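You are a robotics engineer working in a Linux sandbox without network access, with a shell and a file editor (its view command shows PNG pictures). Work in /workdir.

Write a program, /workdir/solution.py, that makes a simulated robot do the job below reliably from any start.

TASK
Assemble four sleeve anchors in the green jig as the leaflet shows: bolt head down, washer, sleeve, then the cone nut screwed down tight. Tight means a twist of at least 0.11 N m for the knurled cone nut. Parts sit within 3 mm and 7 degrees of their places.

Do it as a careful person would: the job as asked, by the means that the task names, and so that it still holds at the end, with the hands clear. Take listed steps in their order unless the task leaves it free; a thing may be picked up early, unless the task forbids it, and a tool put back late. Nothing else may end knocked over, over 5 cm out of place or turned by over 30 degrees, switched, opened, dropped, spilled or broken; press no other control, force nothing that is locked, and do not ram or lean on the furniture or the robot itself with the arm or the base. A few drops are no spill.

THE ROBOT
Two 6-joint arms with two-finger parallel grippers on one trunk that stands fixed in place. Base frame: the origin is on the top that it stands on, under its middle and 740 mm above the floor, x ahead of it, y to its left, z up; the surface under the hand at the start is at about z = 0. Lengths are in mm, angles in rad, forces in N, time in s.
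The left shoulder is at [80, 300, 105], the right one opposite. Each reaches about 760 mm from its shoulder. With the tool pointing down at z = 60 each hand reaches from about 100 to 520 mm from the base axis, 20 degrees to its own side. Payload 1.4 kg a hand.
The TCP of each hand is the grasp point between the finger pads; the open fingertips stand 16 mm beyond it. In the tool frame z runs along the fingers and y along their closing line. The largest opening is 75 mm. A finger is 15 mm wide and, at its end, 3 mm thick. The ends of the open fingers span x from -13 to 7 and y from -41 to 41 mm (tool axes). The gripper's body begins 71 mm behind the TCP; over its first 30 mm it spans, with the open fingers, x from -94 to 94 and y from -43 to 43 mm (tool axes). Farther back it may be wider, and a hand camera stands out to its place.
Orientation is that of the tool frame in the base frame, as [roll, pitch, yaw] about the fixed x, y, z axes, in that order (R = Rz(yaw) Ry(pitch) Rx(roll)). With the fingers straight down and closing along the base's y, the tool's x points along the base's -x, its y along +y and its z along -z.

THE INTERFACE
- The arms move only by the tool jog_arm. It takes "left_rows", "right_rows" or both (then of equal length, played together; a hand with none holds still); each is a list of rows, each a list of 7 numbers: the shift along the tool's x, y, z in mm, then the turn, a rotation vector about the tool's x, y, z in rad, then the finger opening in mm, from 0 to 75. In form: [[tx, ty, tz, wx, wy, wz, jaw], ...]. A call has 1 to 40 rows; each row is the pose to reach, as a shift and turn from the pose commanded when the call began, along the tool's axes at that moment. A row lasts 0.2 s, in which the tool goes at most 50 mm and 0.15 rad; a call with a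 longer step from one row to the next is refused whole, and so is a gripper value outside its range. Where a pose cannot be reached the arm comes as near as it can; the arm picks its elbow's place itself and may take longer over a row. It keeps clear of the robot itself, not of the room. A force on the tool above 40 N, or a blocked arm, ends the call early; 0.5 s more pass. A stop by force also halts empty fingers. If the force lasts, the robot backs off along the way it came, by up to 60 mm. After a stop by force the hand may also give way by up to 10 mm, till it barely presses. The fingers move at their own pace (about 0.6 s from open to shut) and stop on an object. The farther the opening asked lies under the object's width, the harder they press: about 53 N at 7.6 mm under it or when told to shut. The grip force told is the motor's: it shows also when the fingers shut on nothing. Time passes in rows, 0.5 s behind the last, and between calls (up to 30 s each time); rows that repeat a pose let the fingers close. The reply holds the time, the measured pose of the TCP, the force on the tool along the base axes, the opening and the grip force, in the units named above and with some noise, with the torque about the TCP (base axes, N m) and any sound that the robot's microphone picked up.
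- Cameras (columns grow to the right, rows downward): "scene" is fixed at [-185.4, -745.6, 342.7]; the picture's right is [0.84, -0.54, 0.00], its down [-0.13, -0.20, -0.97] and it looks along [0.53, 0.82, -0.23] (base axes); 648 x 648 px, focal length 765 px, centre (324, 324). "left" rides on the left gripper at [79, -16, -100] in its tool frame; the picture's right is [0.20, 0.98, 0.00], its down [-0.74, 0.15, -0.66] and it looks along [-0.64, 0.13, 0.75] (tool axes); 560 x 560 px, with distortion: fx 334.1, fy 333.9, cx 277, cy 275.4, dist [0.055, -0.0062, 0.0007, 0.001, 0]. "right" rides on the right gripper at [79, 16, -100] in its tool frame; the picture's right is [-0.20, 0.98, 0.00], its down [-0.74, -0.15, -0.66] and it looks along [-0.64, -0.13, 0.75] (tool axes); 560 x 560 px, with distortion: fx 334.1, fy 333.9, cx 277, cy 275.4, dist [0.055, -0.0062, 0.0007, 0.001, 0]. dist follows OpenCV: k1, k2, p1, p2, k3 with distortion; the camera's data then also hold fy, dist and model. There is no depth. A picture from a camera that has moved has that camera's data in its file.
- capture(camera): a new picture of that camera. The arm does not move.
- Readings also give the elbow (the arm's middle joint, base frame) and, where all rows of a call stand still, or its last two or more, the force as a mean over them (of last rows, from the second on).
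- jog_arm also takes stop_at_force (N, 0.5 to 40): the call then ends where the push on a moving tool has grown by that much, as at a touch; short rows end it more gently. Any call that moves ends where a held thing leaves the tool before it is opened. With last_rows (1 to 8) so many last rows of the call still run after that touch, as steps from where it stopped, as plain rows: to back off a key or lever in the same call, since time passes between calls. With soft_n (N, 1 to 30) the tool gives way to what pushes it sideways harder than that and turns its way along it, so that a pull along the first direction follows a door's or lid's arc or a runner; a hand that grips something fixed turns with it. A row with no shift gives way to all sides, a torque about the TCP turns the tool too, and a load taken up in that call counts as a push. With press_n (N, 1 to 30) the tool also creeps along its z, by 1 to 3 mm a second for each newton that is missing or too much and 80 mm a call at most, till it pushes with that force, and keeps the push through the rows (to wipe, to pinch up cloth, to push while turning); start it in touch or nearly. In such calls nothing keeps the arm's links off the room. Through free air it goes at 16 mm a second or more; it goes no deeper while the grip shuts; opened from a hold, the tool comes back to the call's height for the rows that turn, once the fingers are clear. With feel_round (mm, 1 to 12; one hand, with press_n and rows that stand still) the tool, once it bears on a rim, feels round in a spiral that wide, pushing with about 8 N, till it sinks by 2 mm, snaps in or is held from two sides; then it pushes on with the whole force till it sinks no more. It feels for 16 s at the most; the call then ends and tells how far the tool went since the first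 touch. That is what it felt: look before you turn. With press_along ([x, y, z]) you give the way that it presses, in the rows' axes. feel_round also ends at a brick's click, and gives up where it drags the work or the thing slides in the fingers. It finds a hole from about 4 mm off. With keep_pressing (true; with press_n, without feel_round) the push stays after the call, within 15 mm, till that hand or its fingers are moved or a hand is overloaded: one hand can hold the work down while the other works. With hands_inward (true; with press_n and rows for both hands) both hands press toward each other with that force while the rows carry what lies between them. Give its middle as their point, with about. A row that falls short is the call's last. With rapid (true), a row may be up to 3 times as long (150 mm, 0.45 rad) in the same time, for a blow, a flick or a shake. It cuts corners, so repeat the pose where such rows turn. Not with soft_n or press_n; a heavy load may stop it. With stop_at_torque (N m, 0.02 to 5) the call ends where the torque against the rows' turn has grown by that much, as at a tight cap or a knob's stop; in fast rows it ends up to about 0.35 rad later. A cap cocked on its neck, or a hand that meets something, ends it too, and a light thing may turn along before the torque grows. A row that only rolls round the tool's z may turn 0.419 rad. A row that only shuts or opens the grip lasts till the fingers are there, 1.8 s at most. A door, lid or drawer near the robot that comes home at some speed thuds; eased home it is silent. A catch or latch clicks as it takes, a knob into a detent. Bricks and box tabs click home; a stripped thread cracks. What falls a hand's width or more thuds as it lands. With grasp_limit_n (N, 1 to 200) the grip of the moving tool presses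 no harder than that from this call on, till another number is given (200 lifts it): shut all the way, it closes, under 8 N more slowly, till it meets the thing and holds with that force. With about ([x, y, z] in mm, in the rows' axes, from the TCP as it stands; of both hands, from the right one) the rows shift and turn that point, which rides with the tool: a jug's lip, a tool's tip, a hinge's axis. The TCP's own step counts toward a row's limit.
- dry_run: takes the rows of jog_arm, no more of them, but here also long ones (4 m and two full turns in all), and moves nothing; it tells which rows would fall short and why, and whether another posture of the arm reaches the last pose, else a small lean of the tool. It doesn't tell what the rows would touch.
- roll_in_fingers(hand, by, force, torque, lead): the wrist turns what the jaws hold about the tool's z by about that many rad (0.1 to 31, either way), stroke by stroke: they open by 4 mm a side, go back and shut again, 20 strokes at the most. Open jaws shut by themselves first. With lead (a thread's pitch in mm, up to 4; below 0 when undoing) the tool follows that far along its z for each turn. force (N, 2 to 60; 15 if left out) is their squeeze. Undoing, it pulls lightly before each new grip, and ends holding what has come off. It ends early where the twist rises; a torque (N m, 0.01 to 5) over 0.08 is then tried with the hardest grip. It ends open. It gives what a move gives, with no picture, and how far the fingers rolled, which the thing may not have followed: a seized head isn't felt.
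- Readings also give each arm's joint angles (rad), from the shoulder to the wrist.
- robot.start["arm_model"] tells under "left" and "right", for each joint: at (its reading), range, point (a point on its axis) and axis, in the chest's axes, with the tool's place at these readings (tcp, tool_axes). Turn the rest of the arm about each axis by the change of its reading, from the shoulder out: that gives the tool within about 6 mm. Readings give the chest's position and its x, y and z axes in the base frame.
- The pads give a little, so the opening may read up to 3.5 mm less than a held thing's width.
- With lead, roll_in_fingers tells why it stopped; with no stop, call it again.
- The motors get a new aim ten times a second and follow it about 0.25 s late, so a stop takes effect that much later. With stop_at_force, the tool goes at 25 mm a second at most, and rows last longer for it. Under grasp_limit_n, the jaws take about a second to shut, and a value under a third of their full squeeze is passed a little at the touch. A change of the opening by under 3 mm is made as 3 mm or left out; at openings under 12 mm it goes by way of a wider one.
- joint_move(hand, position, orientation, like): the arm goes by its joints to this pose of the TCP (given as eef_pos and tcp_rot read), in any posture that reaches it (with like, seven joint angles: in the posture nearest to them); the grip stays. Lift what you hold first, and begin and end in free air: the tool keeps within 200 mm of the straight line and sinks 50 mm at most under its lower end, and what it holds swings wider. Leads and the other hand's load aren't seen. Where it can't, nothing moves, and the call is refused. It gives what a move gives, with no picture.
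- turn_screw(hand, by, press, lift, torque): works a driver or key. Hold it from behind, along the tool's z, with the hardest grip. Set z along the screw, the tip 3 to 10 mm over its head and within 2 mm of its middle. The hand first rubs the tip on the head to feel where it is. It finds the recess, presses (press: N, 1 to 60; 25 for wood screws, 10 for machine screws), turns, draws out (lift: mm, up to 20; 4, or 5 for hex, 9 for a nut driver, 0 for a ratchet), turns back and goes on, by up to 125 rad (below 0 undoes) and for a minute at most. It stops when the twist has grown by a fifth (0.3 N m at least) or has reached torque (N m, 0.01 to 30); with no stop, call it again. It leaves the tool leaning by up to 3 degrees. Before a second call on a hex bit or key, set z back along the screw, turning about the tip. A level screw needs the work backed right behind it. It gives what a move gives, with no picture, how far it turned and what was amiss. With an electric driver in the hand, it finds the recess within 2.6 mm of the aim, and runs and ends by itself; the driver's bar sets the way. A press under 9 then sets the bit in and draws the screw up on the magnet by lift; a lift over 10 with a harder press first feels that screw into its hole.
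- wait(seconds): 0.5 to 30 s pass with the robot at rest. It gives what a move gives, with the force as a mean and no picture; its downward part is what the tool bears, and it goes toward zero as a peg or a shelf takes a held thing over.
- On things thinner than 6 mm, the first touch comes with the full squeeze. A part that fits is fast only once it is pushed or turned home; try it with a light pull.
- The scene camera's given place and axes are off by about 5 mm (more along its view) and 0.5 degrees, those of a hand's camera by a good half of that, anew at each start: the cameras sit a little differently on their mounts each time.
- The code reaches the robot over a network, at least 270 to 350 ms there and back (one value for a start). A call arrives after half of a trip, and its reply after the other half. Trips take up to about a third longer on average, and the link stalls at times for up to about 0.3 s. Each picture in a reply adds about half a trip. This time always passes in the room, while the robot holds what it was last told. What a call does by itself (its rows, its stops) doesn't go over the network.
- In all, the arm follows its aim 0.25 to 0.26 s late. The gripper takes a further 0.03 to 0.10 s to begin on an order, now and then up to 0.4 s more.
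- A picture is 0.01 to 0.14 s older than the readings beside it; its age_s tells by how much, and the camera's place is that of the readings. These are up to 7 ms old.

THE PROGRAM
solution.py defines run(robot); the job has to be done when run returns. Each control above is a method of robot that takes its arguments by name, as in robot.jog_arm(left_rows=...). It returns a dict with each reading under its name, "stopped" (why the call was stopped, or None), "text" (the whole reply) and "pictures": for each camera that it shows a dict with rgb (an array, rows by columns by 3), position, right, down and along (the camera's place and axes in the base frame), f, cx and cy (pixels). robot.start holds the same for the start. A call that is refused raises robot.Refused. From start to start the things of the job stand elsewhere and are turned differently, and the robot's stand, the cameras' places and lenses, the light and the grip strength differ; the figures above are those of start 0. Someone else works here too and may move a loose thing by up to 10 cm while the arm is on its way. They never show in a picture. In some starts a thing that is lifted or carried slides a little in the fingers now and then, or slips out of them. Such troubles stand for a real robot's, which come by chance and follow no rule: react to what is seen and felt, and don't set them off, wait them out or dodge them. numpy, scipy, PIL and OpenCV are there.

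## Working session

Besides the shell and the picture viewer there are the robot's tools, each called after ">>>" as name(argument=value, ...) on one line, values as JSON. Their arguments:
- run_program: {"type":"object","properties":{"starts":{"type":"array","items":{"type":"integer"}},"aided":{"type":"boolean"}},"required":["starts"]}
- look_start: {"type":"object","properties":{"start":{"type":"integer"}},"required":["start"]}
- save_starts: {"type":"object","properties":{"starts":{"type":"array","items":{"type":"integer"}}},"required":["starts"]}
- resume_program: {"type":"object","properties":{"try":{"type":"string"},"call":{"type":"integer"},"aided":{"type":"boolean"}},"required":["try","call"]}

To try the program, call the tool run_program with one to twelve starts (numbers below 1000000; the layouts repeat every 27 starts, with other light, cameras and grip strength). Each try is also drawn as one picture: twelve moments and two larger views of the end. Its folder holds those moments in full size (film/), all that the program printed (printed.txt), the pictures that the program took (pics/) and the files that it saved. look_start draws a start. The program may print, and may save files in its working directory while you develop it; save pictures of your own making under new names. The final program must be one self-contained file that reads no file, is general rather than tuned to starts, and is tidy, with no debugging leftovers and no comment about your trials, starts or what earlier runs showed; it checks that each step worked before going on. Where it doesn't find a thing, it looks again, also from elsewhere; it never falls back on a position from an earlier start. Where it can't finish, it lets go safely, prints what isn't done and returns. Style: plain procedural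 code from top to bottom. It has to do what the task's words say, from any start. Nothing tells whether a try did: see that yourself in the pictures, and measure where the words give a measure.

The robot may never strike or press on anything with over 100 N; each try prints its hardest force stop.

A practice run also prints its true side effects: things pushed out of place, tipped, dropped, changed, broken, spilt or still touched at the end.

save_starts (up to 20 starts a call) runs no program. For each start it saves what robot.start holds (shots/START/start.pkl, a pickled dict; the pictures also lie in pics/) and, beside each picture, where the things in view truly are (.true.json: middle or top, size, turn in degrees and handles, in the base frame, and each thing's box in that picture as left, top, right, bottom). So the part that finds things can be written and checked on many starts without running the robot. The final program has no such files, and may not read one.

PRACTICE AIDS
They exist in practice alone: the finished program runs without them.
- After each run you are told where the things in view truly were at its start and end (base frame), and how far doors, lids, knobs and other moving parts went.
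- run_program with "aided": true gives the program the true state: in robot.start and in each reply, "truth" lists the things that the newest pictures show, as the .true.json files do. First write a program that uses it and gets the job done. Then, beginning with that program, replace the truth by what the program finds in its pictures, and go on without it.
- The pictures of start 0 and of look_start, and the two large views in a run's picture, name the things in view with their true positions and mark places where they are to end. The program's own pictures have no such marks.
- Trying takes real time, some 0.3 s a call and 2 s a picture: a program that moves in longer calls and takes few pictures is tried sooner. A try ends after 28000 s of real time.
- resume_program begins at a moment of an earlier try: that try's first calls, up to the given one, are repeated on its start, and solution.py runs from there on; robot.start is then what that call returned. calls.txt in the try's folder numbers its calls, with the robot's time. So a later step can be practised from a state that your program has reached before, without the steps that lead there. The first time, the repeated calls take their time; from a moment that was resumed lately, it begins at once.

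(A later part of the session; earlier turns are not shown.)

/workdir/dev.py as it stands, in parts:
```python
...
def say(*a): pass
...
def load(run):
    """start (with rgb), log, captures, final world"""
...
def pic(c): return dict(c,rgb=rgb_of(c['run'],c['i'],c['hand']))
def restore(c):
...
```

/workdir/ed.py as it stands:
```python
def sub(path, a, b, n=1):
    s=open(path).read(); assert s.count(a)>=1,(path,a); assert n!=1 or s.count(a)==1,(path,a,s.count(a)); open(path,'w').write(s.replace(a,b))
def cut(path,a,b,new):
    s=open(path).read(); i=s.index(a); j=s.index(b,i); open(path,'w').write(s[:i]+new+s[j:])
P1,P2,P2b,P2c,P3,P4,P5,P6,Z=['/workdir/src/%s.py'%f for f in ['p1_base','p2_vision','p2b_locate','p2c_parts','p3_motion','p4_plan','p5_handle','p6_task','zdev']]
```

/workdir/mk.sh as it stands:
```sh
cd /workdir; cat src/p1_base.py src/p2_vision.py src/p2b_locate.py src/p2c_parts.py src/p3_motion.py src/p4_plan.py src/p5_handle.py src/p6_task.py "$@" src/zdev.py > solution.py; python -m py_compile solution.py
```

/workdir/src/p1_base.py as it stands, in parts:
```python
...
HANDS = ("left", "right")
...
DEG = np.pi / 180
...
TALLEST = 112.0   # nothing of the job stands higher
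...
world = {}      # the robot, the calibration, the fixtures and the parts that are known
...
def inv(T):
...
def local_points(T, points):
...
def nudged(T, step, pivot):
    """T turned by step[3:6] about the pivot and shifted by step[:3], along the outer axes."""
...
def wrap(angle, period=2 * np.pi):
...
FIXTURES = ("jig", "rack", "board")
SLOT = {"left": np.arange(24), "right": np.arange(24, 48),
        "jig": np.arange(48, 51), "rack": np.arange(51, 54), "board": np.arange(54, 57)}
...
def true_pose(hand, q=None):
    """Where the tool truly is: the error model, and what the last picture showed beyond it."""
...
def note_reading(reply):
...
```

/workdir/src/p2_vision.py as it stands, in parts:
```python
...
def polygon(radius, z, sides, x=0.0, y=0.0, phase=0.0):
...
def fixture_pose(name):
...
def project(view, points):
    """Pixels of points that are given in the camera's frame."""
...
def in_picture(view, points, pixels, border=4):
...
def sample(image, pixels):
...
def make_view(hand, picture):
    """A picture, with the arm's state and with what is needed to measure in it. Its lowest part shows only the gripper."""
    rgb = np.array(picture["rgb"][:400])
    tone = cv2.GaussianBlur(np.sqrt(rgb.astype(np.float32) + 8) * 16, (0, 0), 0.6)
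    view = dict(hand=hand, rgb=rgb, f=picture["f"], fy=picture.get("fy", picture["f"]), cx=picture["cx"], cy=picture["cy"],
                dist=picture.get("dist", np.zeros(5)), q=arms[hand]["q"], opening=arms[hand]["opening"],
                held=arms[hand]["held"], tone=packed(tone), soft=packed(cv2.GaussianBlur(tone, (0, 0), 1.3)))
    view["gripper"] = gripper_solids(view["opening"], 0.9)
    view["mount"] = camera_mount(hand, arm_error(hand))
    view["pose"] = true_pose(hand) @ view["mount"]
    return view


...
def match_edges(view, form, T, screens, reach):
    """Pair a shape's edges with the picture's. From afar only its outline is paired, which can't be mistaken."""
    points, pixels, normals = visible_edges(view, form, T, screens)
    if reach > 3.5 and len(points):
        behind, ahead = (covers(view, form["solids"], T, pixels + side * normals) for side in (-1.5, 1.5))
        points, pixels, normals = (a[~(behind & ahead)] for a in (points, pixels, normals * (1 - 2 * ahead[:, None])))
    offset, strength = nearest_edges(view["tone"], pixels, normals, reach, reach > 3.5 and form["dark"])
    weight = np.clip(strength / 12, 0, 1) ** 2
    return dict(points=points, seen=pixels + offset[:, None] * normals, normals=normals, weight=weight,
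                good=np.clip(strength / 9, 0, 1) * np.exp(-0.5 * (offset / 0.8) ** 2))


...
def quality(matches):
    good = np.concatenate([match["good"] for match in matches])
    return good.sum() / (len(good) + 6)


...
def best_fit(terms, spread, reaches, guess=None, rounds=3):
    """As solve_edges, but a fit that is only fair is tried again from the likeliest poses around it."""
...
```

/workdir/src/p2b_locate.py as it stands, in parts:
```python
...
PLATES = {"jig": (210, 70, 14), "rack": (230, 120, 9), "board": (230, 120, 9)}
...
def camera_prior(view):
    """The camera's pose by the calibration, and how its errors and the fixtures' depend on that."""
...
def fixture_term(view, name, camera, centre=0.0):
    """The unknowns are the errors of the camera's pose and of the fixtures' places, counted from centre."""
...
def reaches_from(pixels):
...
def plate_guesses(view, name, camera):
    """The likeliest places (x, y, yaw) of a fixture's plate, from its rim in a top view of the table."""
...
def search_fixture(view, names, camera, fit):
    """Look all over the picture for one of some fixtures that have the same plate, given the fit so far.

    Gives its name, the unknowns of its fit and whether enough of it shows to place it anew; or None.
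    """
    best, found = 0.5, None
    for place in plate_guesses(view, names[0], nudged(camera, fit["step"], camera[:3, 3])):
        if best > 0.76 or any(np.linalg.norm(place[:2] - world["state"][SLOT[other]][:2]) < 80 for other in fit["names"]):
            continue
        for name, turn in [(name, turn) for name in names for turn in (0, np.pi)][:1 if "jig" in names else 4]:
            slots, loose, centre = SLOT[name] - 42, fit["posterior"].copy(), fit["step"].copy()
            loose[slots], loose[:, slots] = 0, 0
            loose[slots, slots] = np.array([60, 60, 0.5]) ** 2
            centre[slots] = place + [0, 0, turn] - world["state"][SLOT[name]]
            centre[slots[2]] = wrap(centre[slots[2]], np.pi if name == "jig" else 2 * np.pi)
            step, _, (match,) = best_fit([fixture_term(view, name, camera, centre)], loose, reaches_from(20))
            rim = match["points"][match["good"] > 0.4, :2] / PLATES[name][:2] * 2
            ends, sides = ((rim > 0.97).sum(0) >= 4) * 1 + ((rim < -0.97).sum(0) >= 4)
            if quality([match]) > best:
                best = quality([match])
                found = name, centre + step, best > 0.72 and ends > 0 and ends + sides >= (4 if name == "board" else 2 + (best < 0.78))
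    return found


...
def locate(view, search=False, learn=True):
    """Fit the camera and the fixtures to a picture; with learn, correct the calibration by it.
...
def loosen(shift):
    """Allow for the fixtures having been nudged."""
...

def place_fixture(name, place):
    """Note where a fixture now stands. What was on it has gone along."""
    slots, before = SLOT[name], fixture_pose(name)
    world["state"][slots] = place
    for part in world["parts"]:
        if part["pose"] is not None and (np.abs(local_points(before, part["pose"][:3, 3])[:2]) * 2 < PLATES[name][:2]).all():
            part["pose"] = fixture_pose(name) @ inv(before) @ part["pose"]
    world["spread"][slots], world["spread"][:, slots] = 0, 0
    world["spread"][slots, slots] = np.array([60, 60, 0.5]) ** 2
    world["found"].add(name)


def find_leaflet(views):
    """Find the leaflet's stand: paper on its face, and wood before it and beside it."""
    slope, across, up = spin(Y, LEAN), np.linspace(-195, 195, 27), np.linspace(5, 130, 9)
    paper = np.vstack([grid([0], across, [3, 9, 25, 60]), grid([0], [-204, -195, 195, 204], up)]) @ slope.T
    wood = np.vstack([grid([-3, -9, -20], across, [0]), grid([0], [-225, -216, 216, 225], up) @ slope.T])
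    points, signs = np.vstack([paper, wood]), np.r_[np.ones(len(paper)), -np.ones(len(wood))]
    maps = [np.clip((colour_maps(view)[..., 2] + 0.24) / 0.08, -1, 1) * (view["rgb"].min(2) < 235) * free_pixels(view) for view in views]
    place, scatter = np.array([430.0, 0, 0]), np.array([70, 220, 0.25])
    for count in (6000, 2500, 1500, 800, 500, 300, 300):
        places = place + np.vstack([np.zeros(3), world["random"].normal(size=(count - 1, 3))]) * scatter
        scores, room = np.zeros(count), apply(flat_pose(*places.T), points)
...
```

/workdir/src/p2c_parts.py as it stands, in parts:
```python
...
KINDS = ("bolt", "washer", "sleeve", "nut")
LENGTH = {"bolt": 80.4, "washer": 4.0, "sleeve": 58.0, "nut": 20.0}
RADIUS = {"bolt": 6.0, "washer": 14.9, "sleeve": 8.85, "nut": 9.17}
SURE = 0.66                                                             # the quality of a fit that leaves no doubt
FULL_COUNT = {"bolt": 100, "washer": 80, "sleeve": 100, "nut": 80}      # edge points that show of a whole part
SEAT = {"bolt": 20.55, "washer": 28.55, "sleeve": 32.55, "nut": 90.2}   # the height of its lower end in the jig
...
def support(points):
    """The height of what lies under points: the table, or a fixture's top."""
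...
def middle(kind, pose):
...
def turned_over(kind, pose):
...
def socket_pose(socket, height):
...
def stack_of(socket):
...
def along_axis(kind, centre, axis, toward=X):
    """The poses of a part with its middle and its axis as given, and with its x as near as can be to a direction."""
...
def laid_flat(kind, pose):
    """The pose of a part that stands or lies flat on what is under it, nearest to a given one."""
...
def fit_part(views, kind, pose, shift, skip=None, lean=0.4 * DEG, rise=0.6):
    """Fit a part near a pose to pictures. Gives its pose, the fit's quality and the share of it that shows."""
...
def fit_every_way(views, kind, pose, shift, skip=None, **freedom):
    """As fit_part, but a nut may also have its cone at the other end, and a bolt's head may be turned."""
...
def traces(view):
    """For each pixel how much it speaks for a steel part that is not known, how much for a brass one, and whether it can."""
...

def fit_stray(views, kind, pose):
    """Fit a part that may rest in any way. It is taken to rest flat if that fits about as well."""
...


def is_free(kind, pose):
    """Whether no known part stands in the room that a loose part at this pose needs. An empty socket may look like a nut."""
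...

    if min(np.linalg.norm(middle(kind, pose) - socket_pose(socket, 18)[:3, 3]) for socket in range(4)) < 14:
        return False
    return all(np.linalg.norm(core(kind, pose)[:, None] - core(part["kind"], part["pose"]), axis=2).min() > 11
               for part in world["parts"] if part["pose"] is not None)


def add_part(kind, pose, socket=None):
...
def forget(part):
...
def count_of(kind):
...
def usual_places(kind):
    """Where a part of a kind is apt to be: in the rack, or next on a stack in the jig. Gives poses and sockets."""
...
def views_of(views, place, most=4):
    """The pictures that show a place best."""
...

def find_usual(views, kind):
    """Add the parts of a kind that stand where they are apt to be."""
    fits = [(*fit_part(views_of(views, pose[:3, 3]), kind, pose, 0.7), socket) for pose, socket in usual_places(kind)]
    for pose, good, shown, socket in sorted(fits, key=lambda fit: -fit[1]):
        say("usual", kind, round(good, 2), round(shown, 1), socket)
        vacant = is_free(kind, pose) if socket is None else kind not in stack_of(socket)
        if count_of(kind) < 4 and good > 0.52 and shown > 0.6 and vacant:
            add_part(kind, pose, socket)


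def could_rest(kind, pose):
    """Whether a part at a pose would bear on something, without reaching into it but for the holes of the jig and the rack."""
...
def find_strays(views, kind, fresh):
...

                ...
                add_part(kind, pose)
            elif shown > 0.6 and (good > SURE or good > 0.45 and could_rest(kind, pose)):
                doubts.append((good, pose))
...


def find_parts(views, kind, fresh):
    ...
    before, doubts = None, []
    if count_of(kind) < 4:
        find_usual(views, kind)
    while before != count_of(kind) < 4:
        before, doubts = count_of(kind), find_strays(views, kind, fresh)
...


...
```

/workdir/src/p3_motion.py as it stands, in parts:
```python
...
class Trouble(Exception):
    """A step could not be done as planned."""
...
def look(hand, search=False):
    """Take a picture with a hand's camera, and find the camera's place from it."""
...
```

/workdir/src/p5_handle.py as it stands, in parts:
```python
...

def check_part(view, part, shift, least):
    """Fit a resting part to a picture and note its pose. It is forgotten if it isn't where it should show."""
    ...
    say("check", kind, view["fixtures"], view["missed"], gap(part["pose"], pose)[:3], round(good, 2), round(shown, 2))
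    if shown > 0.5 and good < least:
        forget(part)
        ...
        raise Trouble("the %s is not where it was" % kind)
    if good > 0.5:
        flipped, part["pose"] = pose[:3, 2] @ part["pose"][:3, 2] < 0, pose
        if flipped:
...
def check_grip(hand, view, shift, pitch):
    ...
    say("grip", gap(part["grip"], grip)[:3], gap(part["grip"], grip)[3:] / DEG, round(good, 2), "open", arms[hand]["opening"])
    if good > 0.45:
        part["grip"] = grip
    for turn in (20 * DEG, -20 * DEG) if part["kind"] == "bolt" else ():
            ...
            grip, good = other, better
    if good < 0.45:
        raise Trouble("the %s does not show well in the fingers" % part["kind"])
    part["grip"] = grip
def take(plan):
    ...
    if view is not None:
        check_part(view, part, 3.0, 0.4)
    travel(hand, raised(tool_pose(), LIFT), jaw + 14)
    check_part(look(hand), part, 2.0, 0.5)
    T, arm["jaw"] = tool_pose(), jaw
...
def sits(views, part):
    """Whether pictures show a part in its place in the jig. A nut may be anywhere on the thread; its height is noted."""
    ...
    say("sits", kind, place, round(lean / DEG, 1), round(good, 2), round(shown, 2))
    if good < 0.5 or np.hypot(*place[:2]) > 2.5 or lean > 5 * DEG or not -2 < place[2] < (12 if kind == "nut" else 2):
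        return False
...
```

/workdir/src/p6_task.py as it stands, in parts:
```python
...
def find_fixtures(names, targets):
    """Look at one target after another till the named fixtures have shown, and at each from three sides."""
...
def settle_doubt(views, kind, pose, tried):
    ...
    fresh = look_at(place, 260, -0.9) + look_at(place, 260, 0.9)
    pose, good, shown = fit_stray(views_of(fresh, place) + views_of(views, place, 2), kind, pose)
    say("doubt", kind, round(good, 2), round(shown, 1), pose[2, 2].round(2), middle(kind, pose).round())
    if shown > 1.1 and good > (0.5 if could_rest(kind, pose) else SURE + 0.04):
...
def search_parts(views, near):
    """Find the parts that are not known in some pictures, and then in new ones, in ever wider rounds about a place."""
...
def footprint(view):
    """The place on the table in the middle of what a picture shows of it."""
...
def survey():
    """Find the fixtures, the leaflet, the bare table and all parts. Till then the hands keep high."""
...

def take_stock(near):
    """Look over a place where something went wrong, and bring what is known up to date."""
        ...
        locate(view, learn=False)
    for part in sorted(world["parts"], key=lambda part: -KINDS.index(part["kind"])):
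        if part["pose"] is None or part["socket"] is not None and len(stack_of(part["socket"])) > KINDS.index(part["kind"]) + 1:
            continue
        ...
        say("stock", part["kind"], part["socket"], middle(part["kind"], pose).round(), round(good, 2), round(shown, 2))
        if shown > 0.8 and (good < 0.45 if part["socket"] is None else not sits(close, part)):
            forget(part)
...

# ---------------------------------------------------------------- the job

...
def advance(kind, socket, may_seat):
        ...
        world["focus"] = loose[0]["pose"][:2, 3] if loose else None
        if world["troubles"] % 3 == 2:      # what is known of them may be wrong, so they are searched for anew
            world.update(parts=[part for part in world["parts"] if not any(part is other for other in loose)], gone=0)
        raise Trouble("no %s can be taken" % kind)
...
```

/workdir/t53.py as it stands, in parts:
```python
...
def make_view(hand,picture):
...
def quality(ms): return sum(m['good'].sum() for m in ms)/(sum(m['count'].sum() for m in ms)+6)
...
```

```bash
cd /workdir && export OMP_NUM_THREADS=1; cat > e3.py <<'EOF'
from ed import *
sub(P2, '''    return dict(points=points, seen=pixels + offset[:, None] * normals, normals=normals, weight=weight,
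                good=np.clip(strength / 9, 0, 1) * np.exp(-0.5 * (offset / 0.8) ** 2))
''', '''    good = np.clip(strength / 9, 0, 1) * np.exp(-0.5 * (offset / 0.8) ** 2)
    due = np.interp(sample(view["white"], pixels), [232, 246], [1, 0.2])    # little can show where the picture is blown out
    return dict(points=points, seen=pixels + offset[:, None] * normals, normals=normals, weight=weight,
                good=good, due=np.maximum(due, good))
''')
sub(P2, '''    good = np.concatenate([match["good"] for match in matches])
    return good.sum() / (len(good) + 6)
''', '''    """From 0 to 1: the share of a shape's edges that the pictures bear out."""
    return sum(match["good"].sum() for match in matches) / (sum(match["due"].sum() for match in matches) + 6)
''')
sub(P2, '''    view["gripper"] = gripper_solids''', '''    view["white"] = cv2.erode(rgb.min(2), np.ones((3, 3)))
    view["gripper"] = gripper_solids''')
EOF
python e3.py; cat > t54.py <<'EOF'
exec(open('dev.py').read())
OUT=[]
def sf(view, names, camera, fit):
    for place in plate_guesses(view, names[0], nudged(camera, fit["step"], camera[:3, 3])):
        best=None
        for name, turn in [(name, turn) for name in names for turn in (0, np.pi)][:1 if "jig" in names else 4]:
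            slots, loose, centre = SLOT[name] - 42, fit["posterior"].copy(), fit["step"].copy()
            loose[slots], loose[:, slots] = 0, 0
            loose[slots, slots] = np.array([60, 60, 0.5]) ** 2
            centre[slots] = place + [0, 0, turn] - world["state"][SLOT[name]]
            centre[slots[2]] = wrap(centre[slots[2]], np.pi if name == "jig" else 2 * np.pi)
            step, _, (match,) = best_fit([fixture_term(view, name, camera, centre)], loose, reaches_from(20))
            rim = match["points"][match["good"] > 0.4, :2] / PLATES[name][:2] * 2
            ends, sides = ((rim > 0.97).sum(0) >= 4) * 1 + ((rim < -0.97).sum(0) >= 4)
            P=world["state"][SLOT[name]]+(centre+step)[slots];d=P-TR[name]
            ok=np.hypot(*d[:2])<28 and abs(wrap(d[2],np.pi if name=='jig' else 2*np.pi))<.2
            r=(quality([match]),name,len(match['good']),int(ends),int(sides),bool(ok),P.round(1).tolist(),run,c['call'])
            best=max(best or r,r)
        OUT.append(best)
for r in sorted(sum([glob.glob('runs/%s_*'%x) for x in sys.argv[2:]],[])):
    run=r[5:];st,L,caps,W=load(run);end=int([l for l in open(r+'/say.txt') if ' survey ' in l][0][1:].split()[0])
    w=[c for c in caps if c['call']>end][0]['snap'][0];TR={n:w['state'][SLOT[n]] for n in FIXTURES}
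    if run=='019_start3': TR['board']=np.array([207,-177,1.55+np.pi*0]);TR['board']=[c for c in caps if c['call']>544][0]['snap'][0]['state'][SLOT['board']]
    for c in [c for c in caps if c['call']<=min(end,40)][:12]:
        v=restore(c);camera,rate,prior=camera_prior(v);world['found']=set()
        for names in (('jig',),('rack','board')): sf(v,names,camera,dict(step=np.zeros(15),posterior=prior))
pickle.dump(OUT,open(sys.argv[1],'wb'))
EOF
(python t54.py v/f1.pkl 019 & python t54.py v/f2.pkl 018 ; wait) > v/o1.txt 2>&1; tail -5 v/o1.txt
```

```text
(no output)
```

```bash
cd /workdir && cat > t55.py <<'EOF'
import pickle,collections,numpy as np
O=sum([pickle.load(open('v/f%d.pkl'%k,'rb')) for k in (1,2)],[])
print('FALSE')
for o in sorted([o for o in O if not o[5] and o[0]>0.52],reverse=True)[:45]: print(round(o[0],2),*o[1:5],*o[6:])
for n in ('jig','rack','board'):
    for es in (4,3,2):
        q=[o[0] for o in O if o[5] and o[1]==n and o[3]+o[4]==es and o[3]>0]
        if q: print(n,es,len(q),np.percentile(q,[0,5,25,50]).round(2),np.percentile([o[2] for o in O if o[5] and o[1]==n and o[3]+o[4]==es and o[3]>0],[0,10,50]))
EOF
python t55.py
```

```text
FALSE
0.87 jig 71 0 1 [497.7, 170.2, 1.3] 019_start22 9
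0.86 jig 438 1 2 [208.7, 163.2, 0.2] 018_start10 22
0.86 jig 438 1 2 [209.4, 163.2, 0.2] 018_start10 22
0.8 jig 134 0 2 [139.4, 25.0, -0.1] 018_start12 24
0.77 rack 74 1 1 [204.0, 21.1, -3.2] 018_start10 19
0.74 jig 267 0 2 [245.9, 44.2, 1.0] 018_start20 16
0.71 rack 48 1 1 [260.5, -126.2, -4.7] 018_start16 19
0.71 rack 80 1 1 [211.4, -78.9, -3.1] 018_start21 11
0.67 jig 126 0 1 [115.8, 38.5, 0.5] 019_start2 26
0.67 jig 30 1 1 [497.0, 270.6, -0.2] 019_start2 7
0.65 rack 65 1 1 [188.2, -81.0, -3.2] 019_start24 9
0.64 jig 66 1 1 [439.3, 725.7, -0.0] 018_start18 21
0.64 rack 94 1 1 [238.6, 357.6, -0.0] 018_start13 27
0.64 rack 94 1 1 [238.6, 357.6, -0.0] 018_start13 27
0.64 rack 52 1 1 [205.0, -71.6, -3.1] 018_start16 19
0.63 jig 92 1 1 [524.1, 81.1, 1.2] 018_start12 17
0.63 jig 419 0 2 [283.3, 153.3, 0.1] 018_start10 5
0.62 rack 206 1 2 [316.6, 409.9, -4.7] 019_start26 9
0.62 jig 277 1 2 [636.6, 248.4, 1.0] 019_start11 3
0.61 jig 25 1 1 [560.2, 243.4, -0.2] 018_start23 9
0.61 rack 71 1 1 [287.2, 694.9, 0.0] 019_start25 3
0.61 board 259 0 2 [251.4, -230.7, -1.5] 018_start20 14
0.61 rack 82 1 1 [205.6, 354.0, -0.1] 019_start21 17
0.6 rack 119 2 1 [469.9, 756.8, 0.0] 018_start21 7
0.6 board 125 1 2 [174.7, 302.0, -0.3] 019_start20 28
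0.59 jig 65 1 1 [180.0, 79.9, 2.8] 019_start26 26
0.59 jig 308 1 2 [322.4, 228.7, 0.9] 019_start22 9
0.58 board 133 1 1 [202.6, 21.9, -0.0] 018_start10 11
0.57 rack 107 1 1 [487.8, 767.0, 0.0] 018_start13 7
0.57 board 282 0 2 [251.1, -77.9, -1.5] 018_start14 24
0.56 jig 73 0 1 [65.9, 293.4, -1.6] 019_start11 7
0.56 jig 88 1 1 [477.5, 740.8, 0.0] 018_start13 7
0.56 board 215 2 2 [437.7, 155.6, 1.3] 019_start11 29
0.56 jig 72 0 1 [164.4, -229.3, -1.6] 018_start12 26
0.56 jig 346 0 2 [337.3, 173.6, 0.1] 018_start10 9
0.55 board 204 1 1 [338.2, 363.1, 0.3] 019_start22 9
0.55 board 218 1 2 [435.7, 157.7, 1.3] 019_start11 27
0.55 board 277 0 2 [259.7, -188.2, -1.6] 019_start26 22
0.55 board 143 1 1 [176.8, 329.9, -0.0] 018_start17 11
0.55 rack 112 1 1 [30.9, 316.7, -4.7] 018_start16 11
0.54 jig 74 0 1 [53.9, 308.6, -1.6] 019_start17 5
0.54 board 202 1 1 [324.6, 285.6, -2.9] 019_start25 15
0.53 jig 84 1 1 [596.1, 30.8, -0.3] 018_start12 5
0.53 board 279 2 2 [455.3, 130.3, -1.5] 019_start22 5
0.53 rack 138 1 1 [152.4, 298.8, -0.1] 019_start2 17
jig 4 53 [0.31 0.57 0.81 0.85] [347.  419.2 449. ]
jig 3 71 [0.27 0.69 0.8  0.82] [ 65. 123. 363.]
jig 2 14 [0.74 0.74 0.76 0.78] [ 46.   72.3 126. ]
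rack 4 4 [0.76 0.77 0.8  0.82] [331.  334.9 348. ]
rack 3 89 [0.29 0.74 0.8  0.84] [127.  224.8 309. ]
rack 2 49 [0.26 0.35 0.78 0.82] [ 84.  183.8 261. ]
board 4 62 [0.19 0.28 0.73 0.77] [192.  238.3 276.5]
board 3 40 [0.23 0.25 0.7  0.74] [ 96.  173.2 222. ]
board 2 3 [0.73 0.74 0.78 0.83] [86.  87.8 95. ]
```

```bash
cd /workdir && export OMP_NUM_THREADS=1; cat > t56.py <<'EOF'
exec(open('dev.py').read())
for r in sorted(sum([glob.glob('runs/%s_*'%x) for x in sys.argv[1:]],[])):
    run=r[5:];st,L,caps,W=load(run);prev=None
    for c in caps:
        w=c['snap'][0];s=w['state'][48:].reshape(3,3)
        if prev is not None:
            for k,n in enumerate(FIXTURES):
                if n in prev[1] and np.hypot(*(s[k]-prev[0][k])[:2])>14: print(run,prev[2],n,prev[0][k],s[k])
        prev=s.copy(),set(w['found']),c['call']
EOF
python t56.py 017 018 019
```

```text
017_start19 24 board [ 266.73 -135.24   -1.62] [ 250.2  -133.44   -1.55]
017_start3 18 jig [187.55   0.55   0.11] [168.72  -1.63   0.16]
018_start18 529 rack [223.63 384.71  -1.62] [ 197.78 -189.18    0.  ]
019_start24 12 board [ 239.66 -142.69   -1.61] [ 252.47 -135.85   -1.58]
019_start3 1235 rack [221.02 315.76  -1.31] [ 205.17 -178.46    1.57]
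```

```bash
cd /workdir && export OMP_NUM_THREADS=1; cat > e4.py <<'EOF'
from ed import *
sub(P2b, '''                best = quality([match])
                found = name, centre + step, best > 0.72 and ends > 0 and ends + sides >= (4 if name == "board" else 2 + (best < 0.78))
''', '''                best, needed = quality([match]), {4: 0.62, 3: 0.74, 2: 0.78}.get(ends + sides, 1)
                found = name, centre + step, best > needed and ends > 0 and len(match["good"]) > 140
''')
cut(P2b, 'def place_fixture', 'def find_leaflet', '''def place_fixture(name, place):
    """Note where a fixture now stands. If it stood elsewhere before, what was on it has gone along."""
    slots, before = SLOT[name], fixture_pose(name)
    world["state"][slots] = place
    for part in world["parts"] if name in world["found"] else ():
        if part["pose"] is not None and (np.abs(local_points(before, part["pose"][:3, 3])[:2]) * 2 < PLATES[name][:2]).all():
            part["pose"] = fixture_pose(name) @ inv(before) @ part["pose"]
    world["spread"][slots], world["spread"][:, slots] = 0, 0
    world["spread"][slots, slots] = np.array([60, 60, 0.5]) ** 2
    world["found"].add(name)


''')
EOF
python e4.py; cat > t57.py <<'EOF'
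exec(open('dev.py').read())
import re
for run,call in (('018_start18',529),('019_start3',1235)):
    st,L,caps,W=load(run);v=restore([c for c in caps if c['call']==call][0]);locate(v,True);print(run,world['state'][48:],v['fixtures'],world['hints'][-1:])
def clutter(views,kind,pose):
    sums=np.zeros(3);pts=np.vstack([polygon(max(LENGTH[kind]*np.hypot(*pose[:2,2])/2,RADIUS[kind])+m,0,24,*middle(kind,pose)[:2]) for m in (15,25,35)]);pts[:,2]=support(pts)
    for v in views:
        local=local_points(v['pose'],pts);px=project(v,local);sums+=(sample(traces(v),px)*in_picture(v,local,px)[:,None]).sum(0)
    return sums[0]/(sums[2]+5)
NAME=dict(bolt='hex bolt',washer='broad washer',sleeve='anchor sleeve',nut='knurled cone nut');R=[]
for r in sorted(sum([glob.glob('runs/%s_*'%x) for x in sys.argv[2:]],[])):
    run=r[5:];st,L,caps,W=load(run)
    for l in open(r+'/say.txt'):
        m=re.match(r'\[(\d+) \d+s\] doubt (\w+) (\S+) (\S+) (\S+) \[(.*)\]',l)
        if not m or float(m[3])<0.4: continue
        call,kind,good,az,mid=int(m[1]),m[2],float(m[3]),float(m[5]),np.array(m[6].split(),float)
        cs=[c for c in caps if c['call']<=call][-2:];V=[]
        for c in cs: v=restore(c);locate(v,False,False);V.append(v)
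        true=any(t['name']==NAME[kind] and np.hypot(*(np.array(t['centre'])-mid)[:2])<20 for c in cs for t in c['truth'])
        pose=along_axis(kind,mid,np.array([np.sqrt(max(1-az*az,0)),0,az]))
        R.append((true,good,round(clutter(V,kind,pose),2),kind,mid.tolist(),run,call))
pickle.dump(R,open(sys.argv[1],'wb'))
EOF
(python t57.py v/g1.pkl 019 > v/o1.txt 2>&1 & python t57.py v/g2.pkl 017 018 >v/o2.txt 2>&1; wait); cat v/o1.txt; python - <<'EOF'
import pickle,numpy as np
R=sum([pickle.load(open('v/g%d.pkl'%k,'rb')) for k in (1,2)],[])
T=[r for r in R if r[0]];print(len(T),np.percentile([r[2] for r in T],[50,75,90,100]),np.percentile([r[1] for r in T],[0,10,25,50]))
for r in sorted(T,key=lambda r:-r[2])[:6]: print(r)
print('FALSE',len(R)-len(T))
for r in sorted([r for r in R if not r[0]],key=lambda r:-r[1])[:32]: print(*r[1:])
EOF
```

```text
018_start18 [ 188.5   113.21    1.15  223.62  384.72   -1.62  253.32 -134.42   -1.57] ['board'] [array([ 197.78, -189.19])]
019_start3 [ 172.24   -0.28    0.14  221.02  315.76   -1.31  206.07 -179.16   -1.57] [] [array([ 205.18, -178.47])]
47 [0.01 0.05 0.06 0.1 ] [0.43  0.482 0.55  0.64 ]
(True, 0.62, np.float64(0.1), 'bolt', [321.0, 321.0, 54.0], '019_start22', 33)
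(True, 0.65, np.float64(0.09), 'nut', [195.0, -247.0, 21.0], '019_start3', 134)
(True, 0.66, np.float64(0.09), 'bolt', [269.0, 489.0, 42.0], '018_start17', 87)
(True, 0.69, np.float64(0.08), 'bolt', [266.0, 432.0, 44.0], '018_start17', 67)
(True, 0.55, np.float64(0.06), 'sleeve', [278.0, -246.0, 29.0], '019_start3', 118)
(True, 0.64, np.float64(0.06), 'nut', [208.0, -319.0, 9.0], '019_start3', 122)
FALSE 24
0.66 0.0 sleeve [305.0, -384.0, 8.0] 017_start15 309
0.6 0.14 nut [99.0, -507.0, 9.0] 019_start3 126
0.55 0.06 washer [578.0, 695.0, 16.0] 019_start22 387
0.55 0.0 nut [138.0, -292.0, 16.0] 019_start3 1223
0.54 0.05 nut [244.0, 17.0, 31.0] 019_start3 265
0.49 0.3 washer [199.0, -562.0, 13.0] 019_start22 278
0.48 0.03 washer [340.0, 136.0, 13.0] 018_start21 207
0.47 0.15 nut [102.0, -507.0, 9.0] 019_start3 1249
0.46 0.28 washer [196.0, -542.0, 18.0] 019_start22 270
0.46 0.45 washer [55.0, -564.0, 15.0] 019_start22 294
0.45 0.23 washer [202.0, -590.0, 17.0] 019_start22 274
0.43 0.36 washer [85.0, -535.0, 12.0] 019_start22 223
0.43 0.01 nut [372.0, -15.0, 10.0] 019_start24 604
0.43 0.14 nut [102.0, -506.0, 9.0] 019_start3 1212
0.43 0.02 nut [152.0, -49.0, 9.0] 017_start3 405
0.42 0.05 washer [294.0, 139.0, 12.0] 019_start21 198
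0.42 0.38 washer [44.0, -565.0, 13.0] 019_start22 286
0.42 0.13 washer [153.0, -452.0, 17.0] 019_start22 290
0.42 0.01 nut [172.0, -114.0, 10.0] 018_start23 32
0.41 0.01 washer [273.0, -7.0, 15.0] 019_start17 219
0.41 0.3 washer [36.0, -649.0, 17.0] 019_start22 235
0.41 0.22 nut [141.0, -531.0, 12.0] 019_start3 202
0.41 0.27 nut [142.0, -533.0, 10.0] 019_start3 1245
0.41 0.35 nut [34.0, -16.0, 10.0] 017_start3 409
```

```bash
cd /workdir && export OMP_NUM_THREADS=1; cat > e5.py <<'EOF'
from ed import *
cut(P2c, 'def fit_stray', 'def is_free', '''def clutter_around(views, kind, pose):
    """The share of the table around a part that has traces of steel, as a patterned thing has all over."""
    reach, sums = max(LENGTH[kind] / 2 * np.hypot(*pose[:2, 2]), RADIUS[kind]), np.zeros(3)
    points = np.vstack([polygon(reach + more, 0, 24, *middle(kind, pose)[:2]) for more in (15, 25, 35)])
    points[:, 2] = support(points)
    for view in views:
        local = local_points(view["pose"], points)
        pixels = project(view, local)
        sums += in_picture(view, local, pixels) @ sample(view["traces"], pixels)
    return sums[0] / (sums[2] + 5)


def fit_stray(views, kind, pose):
    """Fit a part that may rest in any way. It is taken to rest flat if that fits about as well."""
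    free = fit_every_way(views, kind, pose, 1.5, lean=4 * DEG, rise=1.5)
    flat = fit_every_way(views, kind, laid_flat(kind, free[0]), 1.5)
    pose, good, shown = flat if flat[1] > free[1] - 0.04 else free
    good -= 1.3 * max(clutter_around(views, kind, pose) - 0.04, 0)
    return turned_over(kind, pose) if kind in ("washer", "sleeve") and pose[2, 2] < 0 else pose, good, shown


''')
sub(P2c, '''    if min(np.linalg.norm(middle(kind, pose) - socket_pose(socket, 18)[:3, 3]) for socket in range(4)) < 14:
        return False
''', '''    sockets = np.array([socket_pose(socket, 18)[:3, 3] for socket in range(4)])
    if np.linalg.norm(sockets - middle(kind, pose), axis=1).min() < (20 if kind in ("washer", "nut") else 14):
        return False
''')
sub(P2c, '''SURE = 0.66                                                             # the quality of a fit that leaves no doubt
''', '''FAIR, SURE = 0.44, 0.66     # qualities of a fit: enough where a part is expected, and enough anywhere
''')
sub(P2c, 'good > 0.52 and shown > 0.6 and vacant', 'good > FAIR + 0.04 and shown > 0.6 and vacant')
sub(P2c, '(good > SURE or good > 0.45 and could_rest(kind, pose))', '(good > SURE or good > FAIR and could_rest(kind, pose))')
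sub(P5, '''    if good > 0.5:
        flipped''', '''    if good > FAIR:
        flipped''')
sub(P5, 'def check_part(view, part, shift, least):', 'def check_part(view, part, shift, least=FAIR):')
sub(P5, 'check_part(view, part, 3.0, 0.4)', 'check_part(view, part, 3.0, FAIR - 0.06)')
sub(P5, 'check_part(look(hand), part, 2.0, 0.5)', 'check_part(look(hand), part, 2.0)', 2)
sub(P5, '''    if good > 0.45:
        part["grip"] = grip''', '''    if good > FAIR:
        part["grip"] = grip''')
sub(P5, '''    if good < 0.45:
        raise Trouble("the %s does not show well''', '''    if good < FAIR:
        raise Trouble("the %s does not show well''')
sub(P5, 'if good < 0.5 or np.hypot(*place[:2]) > 2.5', 'if good < FAIR or np.hypot(*place[:2]) > 2.5')
sub(P6, '''    pose, good, shown = fit_stray(views_of(fresh, place) + views_of(views, place, 2), kind, pose)
''', '''    for view in fresh:
        view["traces"] = traces(view)
    pose, good, shown = fit_stray(views_of(fresh, place) + views_of(views, place, 2), kind, pose)
''')
sub(P6, '''    for part in sorted(world["parts"], key=lambda part: -KINDS.index(part["kind"])):
''', '''    for kind in KINDS:      # a part that has fallen into its place hides the one under it
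        find_usual(views, kind)
    for part in sorted(world["parts"], key=lambda part: -KINDS.index(part["kind"])):
''')
sub(P6, '(good < 0.45 if part["socket"] is None', '(good < FAIR if part["socket"] is None')
sub(P6, '''        if world["troubles"] % 3 == 2:      # what is known of them may be wrong, so they are searched for anew
''', '''        if not loose or world["troubles"] % 3 == 2:     # what is known of them may be wrong, so they are searched for anew
''')
sub(P2c, '''    fits = [(*fit_part(views_of(views, pose[:3, 3]), kind, pose, 0.7), socket) for pose, socket in usual_places(kind)]
''', '''    places = usual_places(kind) if count_of(kind) < 4 else []
    fits = [(*fit_part(views_of(views, pose[:3, 3]), kind, pose, 0.7), socket) for pose, socket in places]
''')
sub(P2c, '''    if count_of(kind) < 4:
        find_usual(views, kind)
''', '''    find_usual(views, kind)
''')
EOF
python e5.py; grep -h "usual" runs/01[789]_*/say.txt | awk '$6>0.6{print $4, ($7=="None"?"rack":"jig"), int($5*20)/20}' | sort | uniq -c | awk '{printf "%s/%s/%s:%s  ", $2,$3,$4,$1} END{print ""}'; sed -n '/washer does not show in its place/,+30p' runs/019_start26/say.txt | grep -v "0.0 0.0" | cut -c1-150 | head -40
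```

```text
bolt/jig/0.2:37  bolt/jig/0.25:90  bolt/jig/0.3:93  bolt/jig/0.35:61  bolt/jig/0.4:30  bolt/jig/0.45:1  bolt/rack/0.1:36  bolt/rack/0.15:176  bolt/rack/0.2:112  bolt/rack/0.25:48  bolt/rack/0.3:22  bolt/rack/0.35:10  bolt/rack/0.4:2  bolt/rack/0.5:1  bolt/rack/0.55:3  bolt/rack/0.6:2  bolt/rack/0.65:2  bolt/rack/0.7:17  bolt/rack/0.75:34  bolt/rack/0.8:50  bolt/rack/0.85:8  nut/jig/0.15:27  nut/jig/0.2:112  nut/jig/0.25:134  nut/jig/0.3:64  nut/jig/0.35:16  nut/jig/0.4:3  nut/jig/0.45:1  sleeve/jig/0.1:3  sleeve/jig/0.15:12  sleeve/jig/0.2:96  sleeve/jig/0.25:104  sleeve/jig/0.3:5  washer/jig/0.1:3  washer/jig/0.15:18  washer/jig/0.2:62  washer/jig/0.25:119  washer/jig/0.3:47  washer/jig/0.35:4  washer/jig/0.7:1  washer/jig/0.75:2  washer/rack/0.15:5  washer/rack/0.2:42  washer/rack/0.25:94  washer/rack/0.3:19  washer/rack/0.4:2  washer/rack/0.45:6  washer/rack/0.5:13  washer/rack/0.55:15  washer/rack/0.6:70  washer/rack/0.65:39  washer/rack/0.7:28  washer/rack/0.75:44  washer/rack/0.8:50  washer/rack/0.85:3  
[117 227s] TROUBLE the washer does not show in its place 
[123 236s] stock nut None [337. -50.   9.] 0.78 2.11
[123 236s] stock sleeve None [267. -71.  41.] 0.53 0.48
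[123 236s] stock washer 0 [246.  54.  31.] 0.29 1.5
[123 236s] sits washer [-0.06 -0.41  0.38] 0.2 0.27 1.5
[123 236s] stock bolt 0 [245.  55.  61.] 0.78 2.22
[123 236s] sits bolt [ 0.25 -0.11 -0.26] 0.2 0.78 2.22
[123 236s] stock bolt 2 [274. 151.  61.] 0.75 2.21
[123 236s] sits bolt [-0.01  0.62  0.32] 0.1 0.75 2.21
[123 236s] stock bolt 3 [288. 199.  61.] 0.8 0.55
[123 236s] stock bolt 1 [260. 103.  61.] 0.78 2.02
[123 236s] sits bolt [0.   0.15 0.12] 0.1 0.78 2.02
[123 236s] usual washer 0.28 1.5 2
[123 236s] usual washer 0.26 1.5 0
[123 236s] usual washer 0.25 0.8 3
[123 236s] usual washer 0.21 1.5 1
[123 236s] usual washer 0.2 0.9 None
[123 236s] stray washer 0.86 1.8 1.0 [199.  81.   2.]
[123 236s] TAKE right washer [199.  81.   2.] pitch 0 rating 1.1 
```

```bash
cd /workdir && export OMP_NUM_THREADS=1; cat > e6.py <<'EOF'
from ed import *
sub(P2c, '''FAIR, SURE = 0.44, 0.66     # qualities of a fit: enough where a part is expected, and enough anywhere
''', '''FAIR = {"bolt": 0.5, "washer": 0.44, "sleeve": 0.44, "nut": 0.48}      # the quality of fit that does where a part is expected
SURE = 0.66                                                             # the quality that does anywhere
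''')
sub(P2c, 'good > FAIR + 0.04 and shown > 0.6 and vacant', 'good > FAIR[kind] + 0.03 and shown > 0.6 and vacant')
sub(P2c, '(good > SURE or good > FAIR and could_rest(kind, pose))', '(good > SURE or good > 0.44 and could_rest(kind, pose))')
sub(P5, '''    if good > FAIR:
        flipped''', '''    if good > FAIR[kind]:
        flipped''')
sub(P5, 'def check_part(view, part, shift, least=FAIR):', 'def check_part(view, part, shift, grace=0.0):')
sub(P5, 'if shown > 0.5 and good < least:', 'if shown > 0.5 and good < FAIR[kind] - grace:')
sub(P5, 'check_part(view, part, 3.0, FAIR - 0.06)', 'check_part(view, part, 3.0, 0.08)')
sub(P5, '''    if good > FAIR:
        part["grip"] = grip''', '''    if good > 0.43:
        part["grip"] = grip''')
sub(P5, '''    if good < FAIR:
        raise Trouble("the %s does not show well''', '''    if good < 0.43:
        raise Trouble("the %s does not show well''')
sub(P5, 'if good < FAIR or np.hypot', 'if good < FAIR[kind] or np.hypot')
sub(P6, '(good < FAIR if part["socket"] is None', '(good < FAIR[part["kind"]] - 0.03 if part["socket"] is None')
EOF
python e6.py; cat > t58.py <<'EOF'
# replay take_stock's looking on logged pictures
exec(open('dev.py').read())
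def say(*a):
    if not (a[0] in('usual','stock') and (a[-2]==0 or a[-1]==0 and a[0]=='stock')): print('  ',*a)
run=sys.argv[1];st,L,caps,W=load(run);cs=[c for c in caps if c['call']>=int(sys.argv[2])]
restore(cs[0]);it=iter(cs)
class Done(Exception): pass
def look_at(target,distance,heading=None,hands=HANDS):
    c=next(it)
    if c['call']>int(sys.argv[3]): raise Done
    note_reading(c['read']);v=make_view(c['hand'],pic(c));loosen(.04);locate(v,True);print('look',c['call'],v['fixtures']);return [v]
try:
    if len(sys.argv)>4: world['robot']=types.SimpleNamespace(start=st);survey()
    else: take_stock(true_pose(cs[0]['hand'])[:2,3])
except Done: print('more looks needed')
print([(p['kind'],p['socket'],middle(p['kind'],p['pose']).round().tolist()) for p in world['parts'] if p['pose'] is not None])
EOF
python t58.py 019_start22 134 140
```

```text
look 134 ['jig', 'board']
look 136 ['jig', 'board', 'rack']
   usual washer 0.46 1.5 0
   usual washer 0.33 1.2 3
   usual washer 0.29 1.5 2
   usual washer 0.14 1.5 1
   stock nut None [169. -35.   9.] 0.72 1.09
   stock bolt 3 [301. 204.  61.] 0.68 1.71
   sits bolt [-0.06 -0.23  0.07] 0.3 0.68 1.71
   stock bolt 1 [235. 129.  61.] 0.66 2.1
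   sits bolt [ 0.03  0.02 -0.04] 0.3 0.67 2.1
   stock bolt 2 [268. 166.  61.] 0.75 1.99
   sits bolt [-0.34 -0.02 -0.08] 0.2 0.75 1.99
   stock bolt 0 [203.  91.  61.] 0.45 1.77
   sits bolt [-0.13 -0.13  0.24] 0.6 0.46 1.77
   usual bolt 0.43 1.8 0
   usual washer 0.33 1.2 3
   usual washer 0.29 1.5 2
   usual washer 0.14 1.5 1
look 138 ['board', 'jig']
   usual bolt 0.46 1.8 0
   usual washer 0.33 1.2 3
   usual washer 0.29 1.5 2
   usual washer 0.16 1.5 1
look 140 ['jig', 'rack', 'board']
   usual bolt 0.39 2.7 0
   usual bolt 0.1 0.2 None
   usual washer 0.34 1.2 3
   usual washer 0.28 1.5 2
   usual washer 0.26 2.2 1
   usual washer 0.25 0.9 None
more looks needed
[('bolt', 3, [301.0, 204.0, 61.0]), ('bolt', 1, [235.0, 128.0, 61.0]), ('bolt', 2, [268.0, 166.0, 61.0]), ('washer', None, [210.0, 465.0, 24.0]), ('washer', None, [227.0, 410.0, 23.0]), ('washer', None, [244.0, 356.0, 23.0]), ('sleeve', None, [253.0, -191.0, 41.0]), ('sleeve', None, [237.0, -134.0, 41.0]), ('sleeve', None, [234.0, -255.0, 29.0]), ('nut', None, [204.0, -88.0, 22.0]), ('nut', None, [168.0, -35.0, 9.0]), ('nut', None, [327.0, -78.0, 9.0]), ('nut', None, [281.0, -124.0, 22.0]), ('sleeve', None, [356.0, -141.0, 9.0])]
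```

```bash
cd /workdir && export OMP_NUM_THREADS=1; cat > e7.py <<'EOF'
from ed import *
cut(P6, 'def take_stock(near)', '# ---------------------------------------------------------------- the job', '''def is_covered(views, part):
    """Whether a bolt in the jig shows poorly because a washer has fallen over it. If so, the washer is noted."""
    if part["kind"] != "bolt" or count_of("washer") == 4:
        return False
    pose, good, _ = fit_part(views, "washer", socket_pose(part["socket"], SEAT["washer"]), 0.7)
    if good > 0.38:
        add_part("washer", pose, part["socket"])
    return good > 0.38


def check_known(views, part):
    """Fit a resting part to the pictures of its surroundings. It is forgotten if it isn't where it should show."""
    close = [view for view in views if np.linalg.norm(footprint(view) - part["pose"][:2, 3]) < 150]
    pose, good, shown = fit_every_way(close, part["kind"], part["pose"], 2.0, part)
    say("stock", part["kind"], part["socket"], middle(part["kind"], pose).round(), round(good, 2), round(shown, 2))
    if part["socket"] is not None:
        if shown > 0.8 and not sits(close, part) and not is_covered(close, part):
            forget(part)
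    elif good > 0.55:
        part["pose"] = pose
    elif shown > 0.8 and good < FAIR[part["kind"]] - 0.03:
        forget(part)


def take_stock(near):
    """Look over a place where something went wrong, and bring what is known up to date."""
    world["ceiling"] = TALLEST
    loosen(1.5)
    views = look_at(near, 290, -0.5) + look_at(near, 290, 0.5)
    for name in FIXTURES:
        if any(name in view["missed"] for view in views) and not any(name in view["fixtures"] for view in views):
            place = fixture_pose(name)[:2, 3]
            views += find_fixtures([name], place + np.array([[0, 0], [0, 110], [0, -110], [-90, 0], [90, 0]]))
    for view in views:
        locate(view, learn=False)
    for kind in KINDS:
        find_usual(views, kind)
    for part in sorted(world["parts"], key=lambda part: -KINDS.index(part["kind"])):
        on_top = part["socket"] is None or len(stack_of(part["socket"])) == KINDS.index(part["kind"]) + 1
        if part["pose"] is not None and on_top:
            check_known(views, part)
    search_parts(views, near)
    world["ceiling"] = 0.0


''')
EOF
python e7.py; python t58.py 019_start22 134 140 | tail -8 | cut -c1-300;  python t58.py 019_start3 3 60 survey | grep -v usual | cut -c1-900
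```

```text
   sits bolt [-0.06 -0.23  0.07] 0.3 0.68 1.71
   stock bolt 1 [235. 129.  61.] 0.66 2.1
   sits bolt [ 0.03  0.02 -0.04] 0.3 0.67 2.1
   stock bolt 2 [268. 166.  61.] 0.75 1.99
   sits bolt [-0.34 -0.02 -0.08] 0.2 0.75 1.99
   stock bolt 0 [203.  91.  61.] 0.45 1.77
   sits bolt [-0.13 -0.13  0.24] 0.6 0.46 1.77
[('bolt', 3, [301.0, 204.0, 61.0]), ('bolt', 1, [235.0, 128.0, 61.0]), ('bolt', 2, [268.0, 166.0, 61.0]), ('washer', None, [210.0, 465.0, 24.0]), ('washer', None, [227.0, 410.0, 23.0]), ('washer', None, [244.0, 356.0, 23.0]), ('sleeve', None, [253.0, -191.0, 41.0]), ('sleeve', None, [238.0, -134.0, 
look 3 ['rack']
look 5 ['rack']
look 7 ['rack']
look 9 ['rack']
look 11 ['rack', 'jig']
look 13 ['jig']
look 15 ['jig', 'rack']
look 17 ['jig', 'rack', 'board']
look 20 []
look 22 ['jig', 'board']
look 24 []
look 26 []
look 28 ['board']
look 30 ['board', 'jig']
   stray sleeve 0.67 2.9 0.0 [ 273. -336.    9.]
   stray nut 0.66 3.4 1.0 [ 197. -245.   22.]
look 32 ['jig', 'board']
look 35 ['jig', 'board', 'rack']
   doubt sleeve 0.61 3.6 1.0 [ 279. -244.   29.]
look 38 ['jig', 'board']
look 41 ['rack', 'jig']
   doubt sleeve 0.54 2.9 1.0 [ 281. -175.   29.]
look 43 ['rack']
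look 45 ['rack']
   doubt nut 0.65 2.1 1.0 [ 279. -117.   11.]
look 47 ['rack']
look 50 []
   doubt sleeve 0.87 0.9 0.0 [ 112. -121.    9.]
look 52 []
look 54 []
   doubt nut 0.54 1.8 -0.0 [ 205. -316.    9.]
look 56 ['board']
look 59 ['jig']
   doubt nut 0.62 2.0 1.0 [ 194. -168.   24.]
more looks needed
[('bolt', None, [230.0, 407.0, 52.0]), ('bolt', None, [245.0, 352.0, 52.0]), ('bolt', None, [275.0, 241.0, 52.0]), ('bolt', None, [260.0, 297.0, 52.0]), ('washer', None, [183.0, 335.0, 23.0]), ('washer', None, [198.0, 280.0, 23.0]), ('washer', None, [213.0, 225.0, 23.0]), ('washer', None, [168.0, 390.0, 23.0]), ('sleeve', None, [272.0, -336.0, 9.0]), ('nut', None, [195.0, -246.0, 22.0]), ('sleeve', None, [279.0, -245.0, 29.0]), ('sleeve', None, [281.0, -175.0, 29.0]), ('nut', None, [279.0, -117.0, 11.0]), ('nut', None, [205.0, -316.0, 9.0]), ('nut', None, [194.0, -168.0, 24.0])]
```

```bash
cd /workdir && bash mk.sh && grep -c _DROPS solution.py && grep -n "_DROPS = " solution.py; cp -r src old/src_020
```

```text
3
2306:_DROPS = globals().get('_DROPS', {})
```

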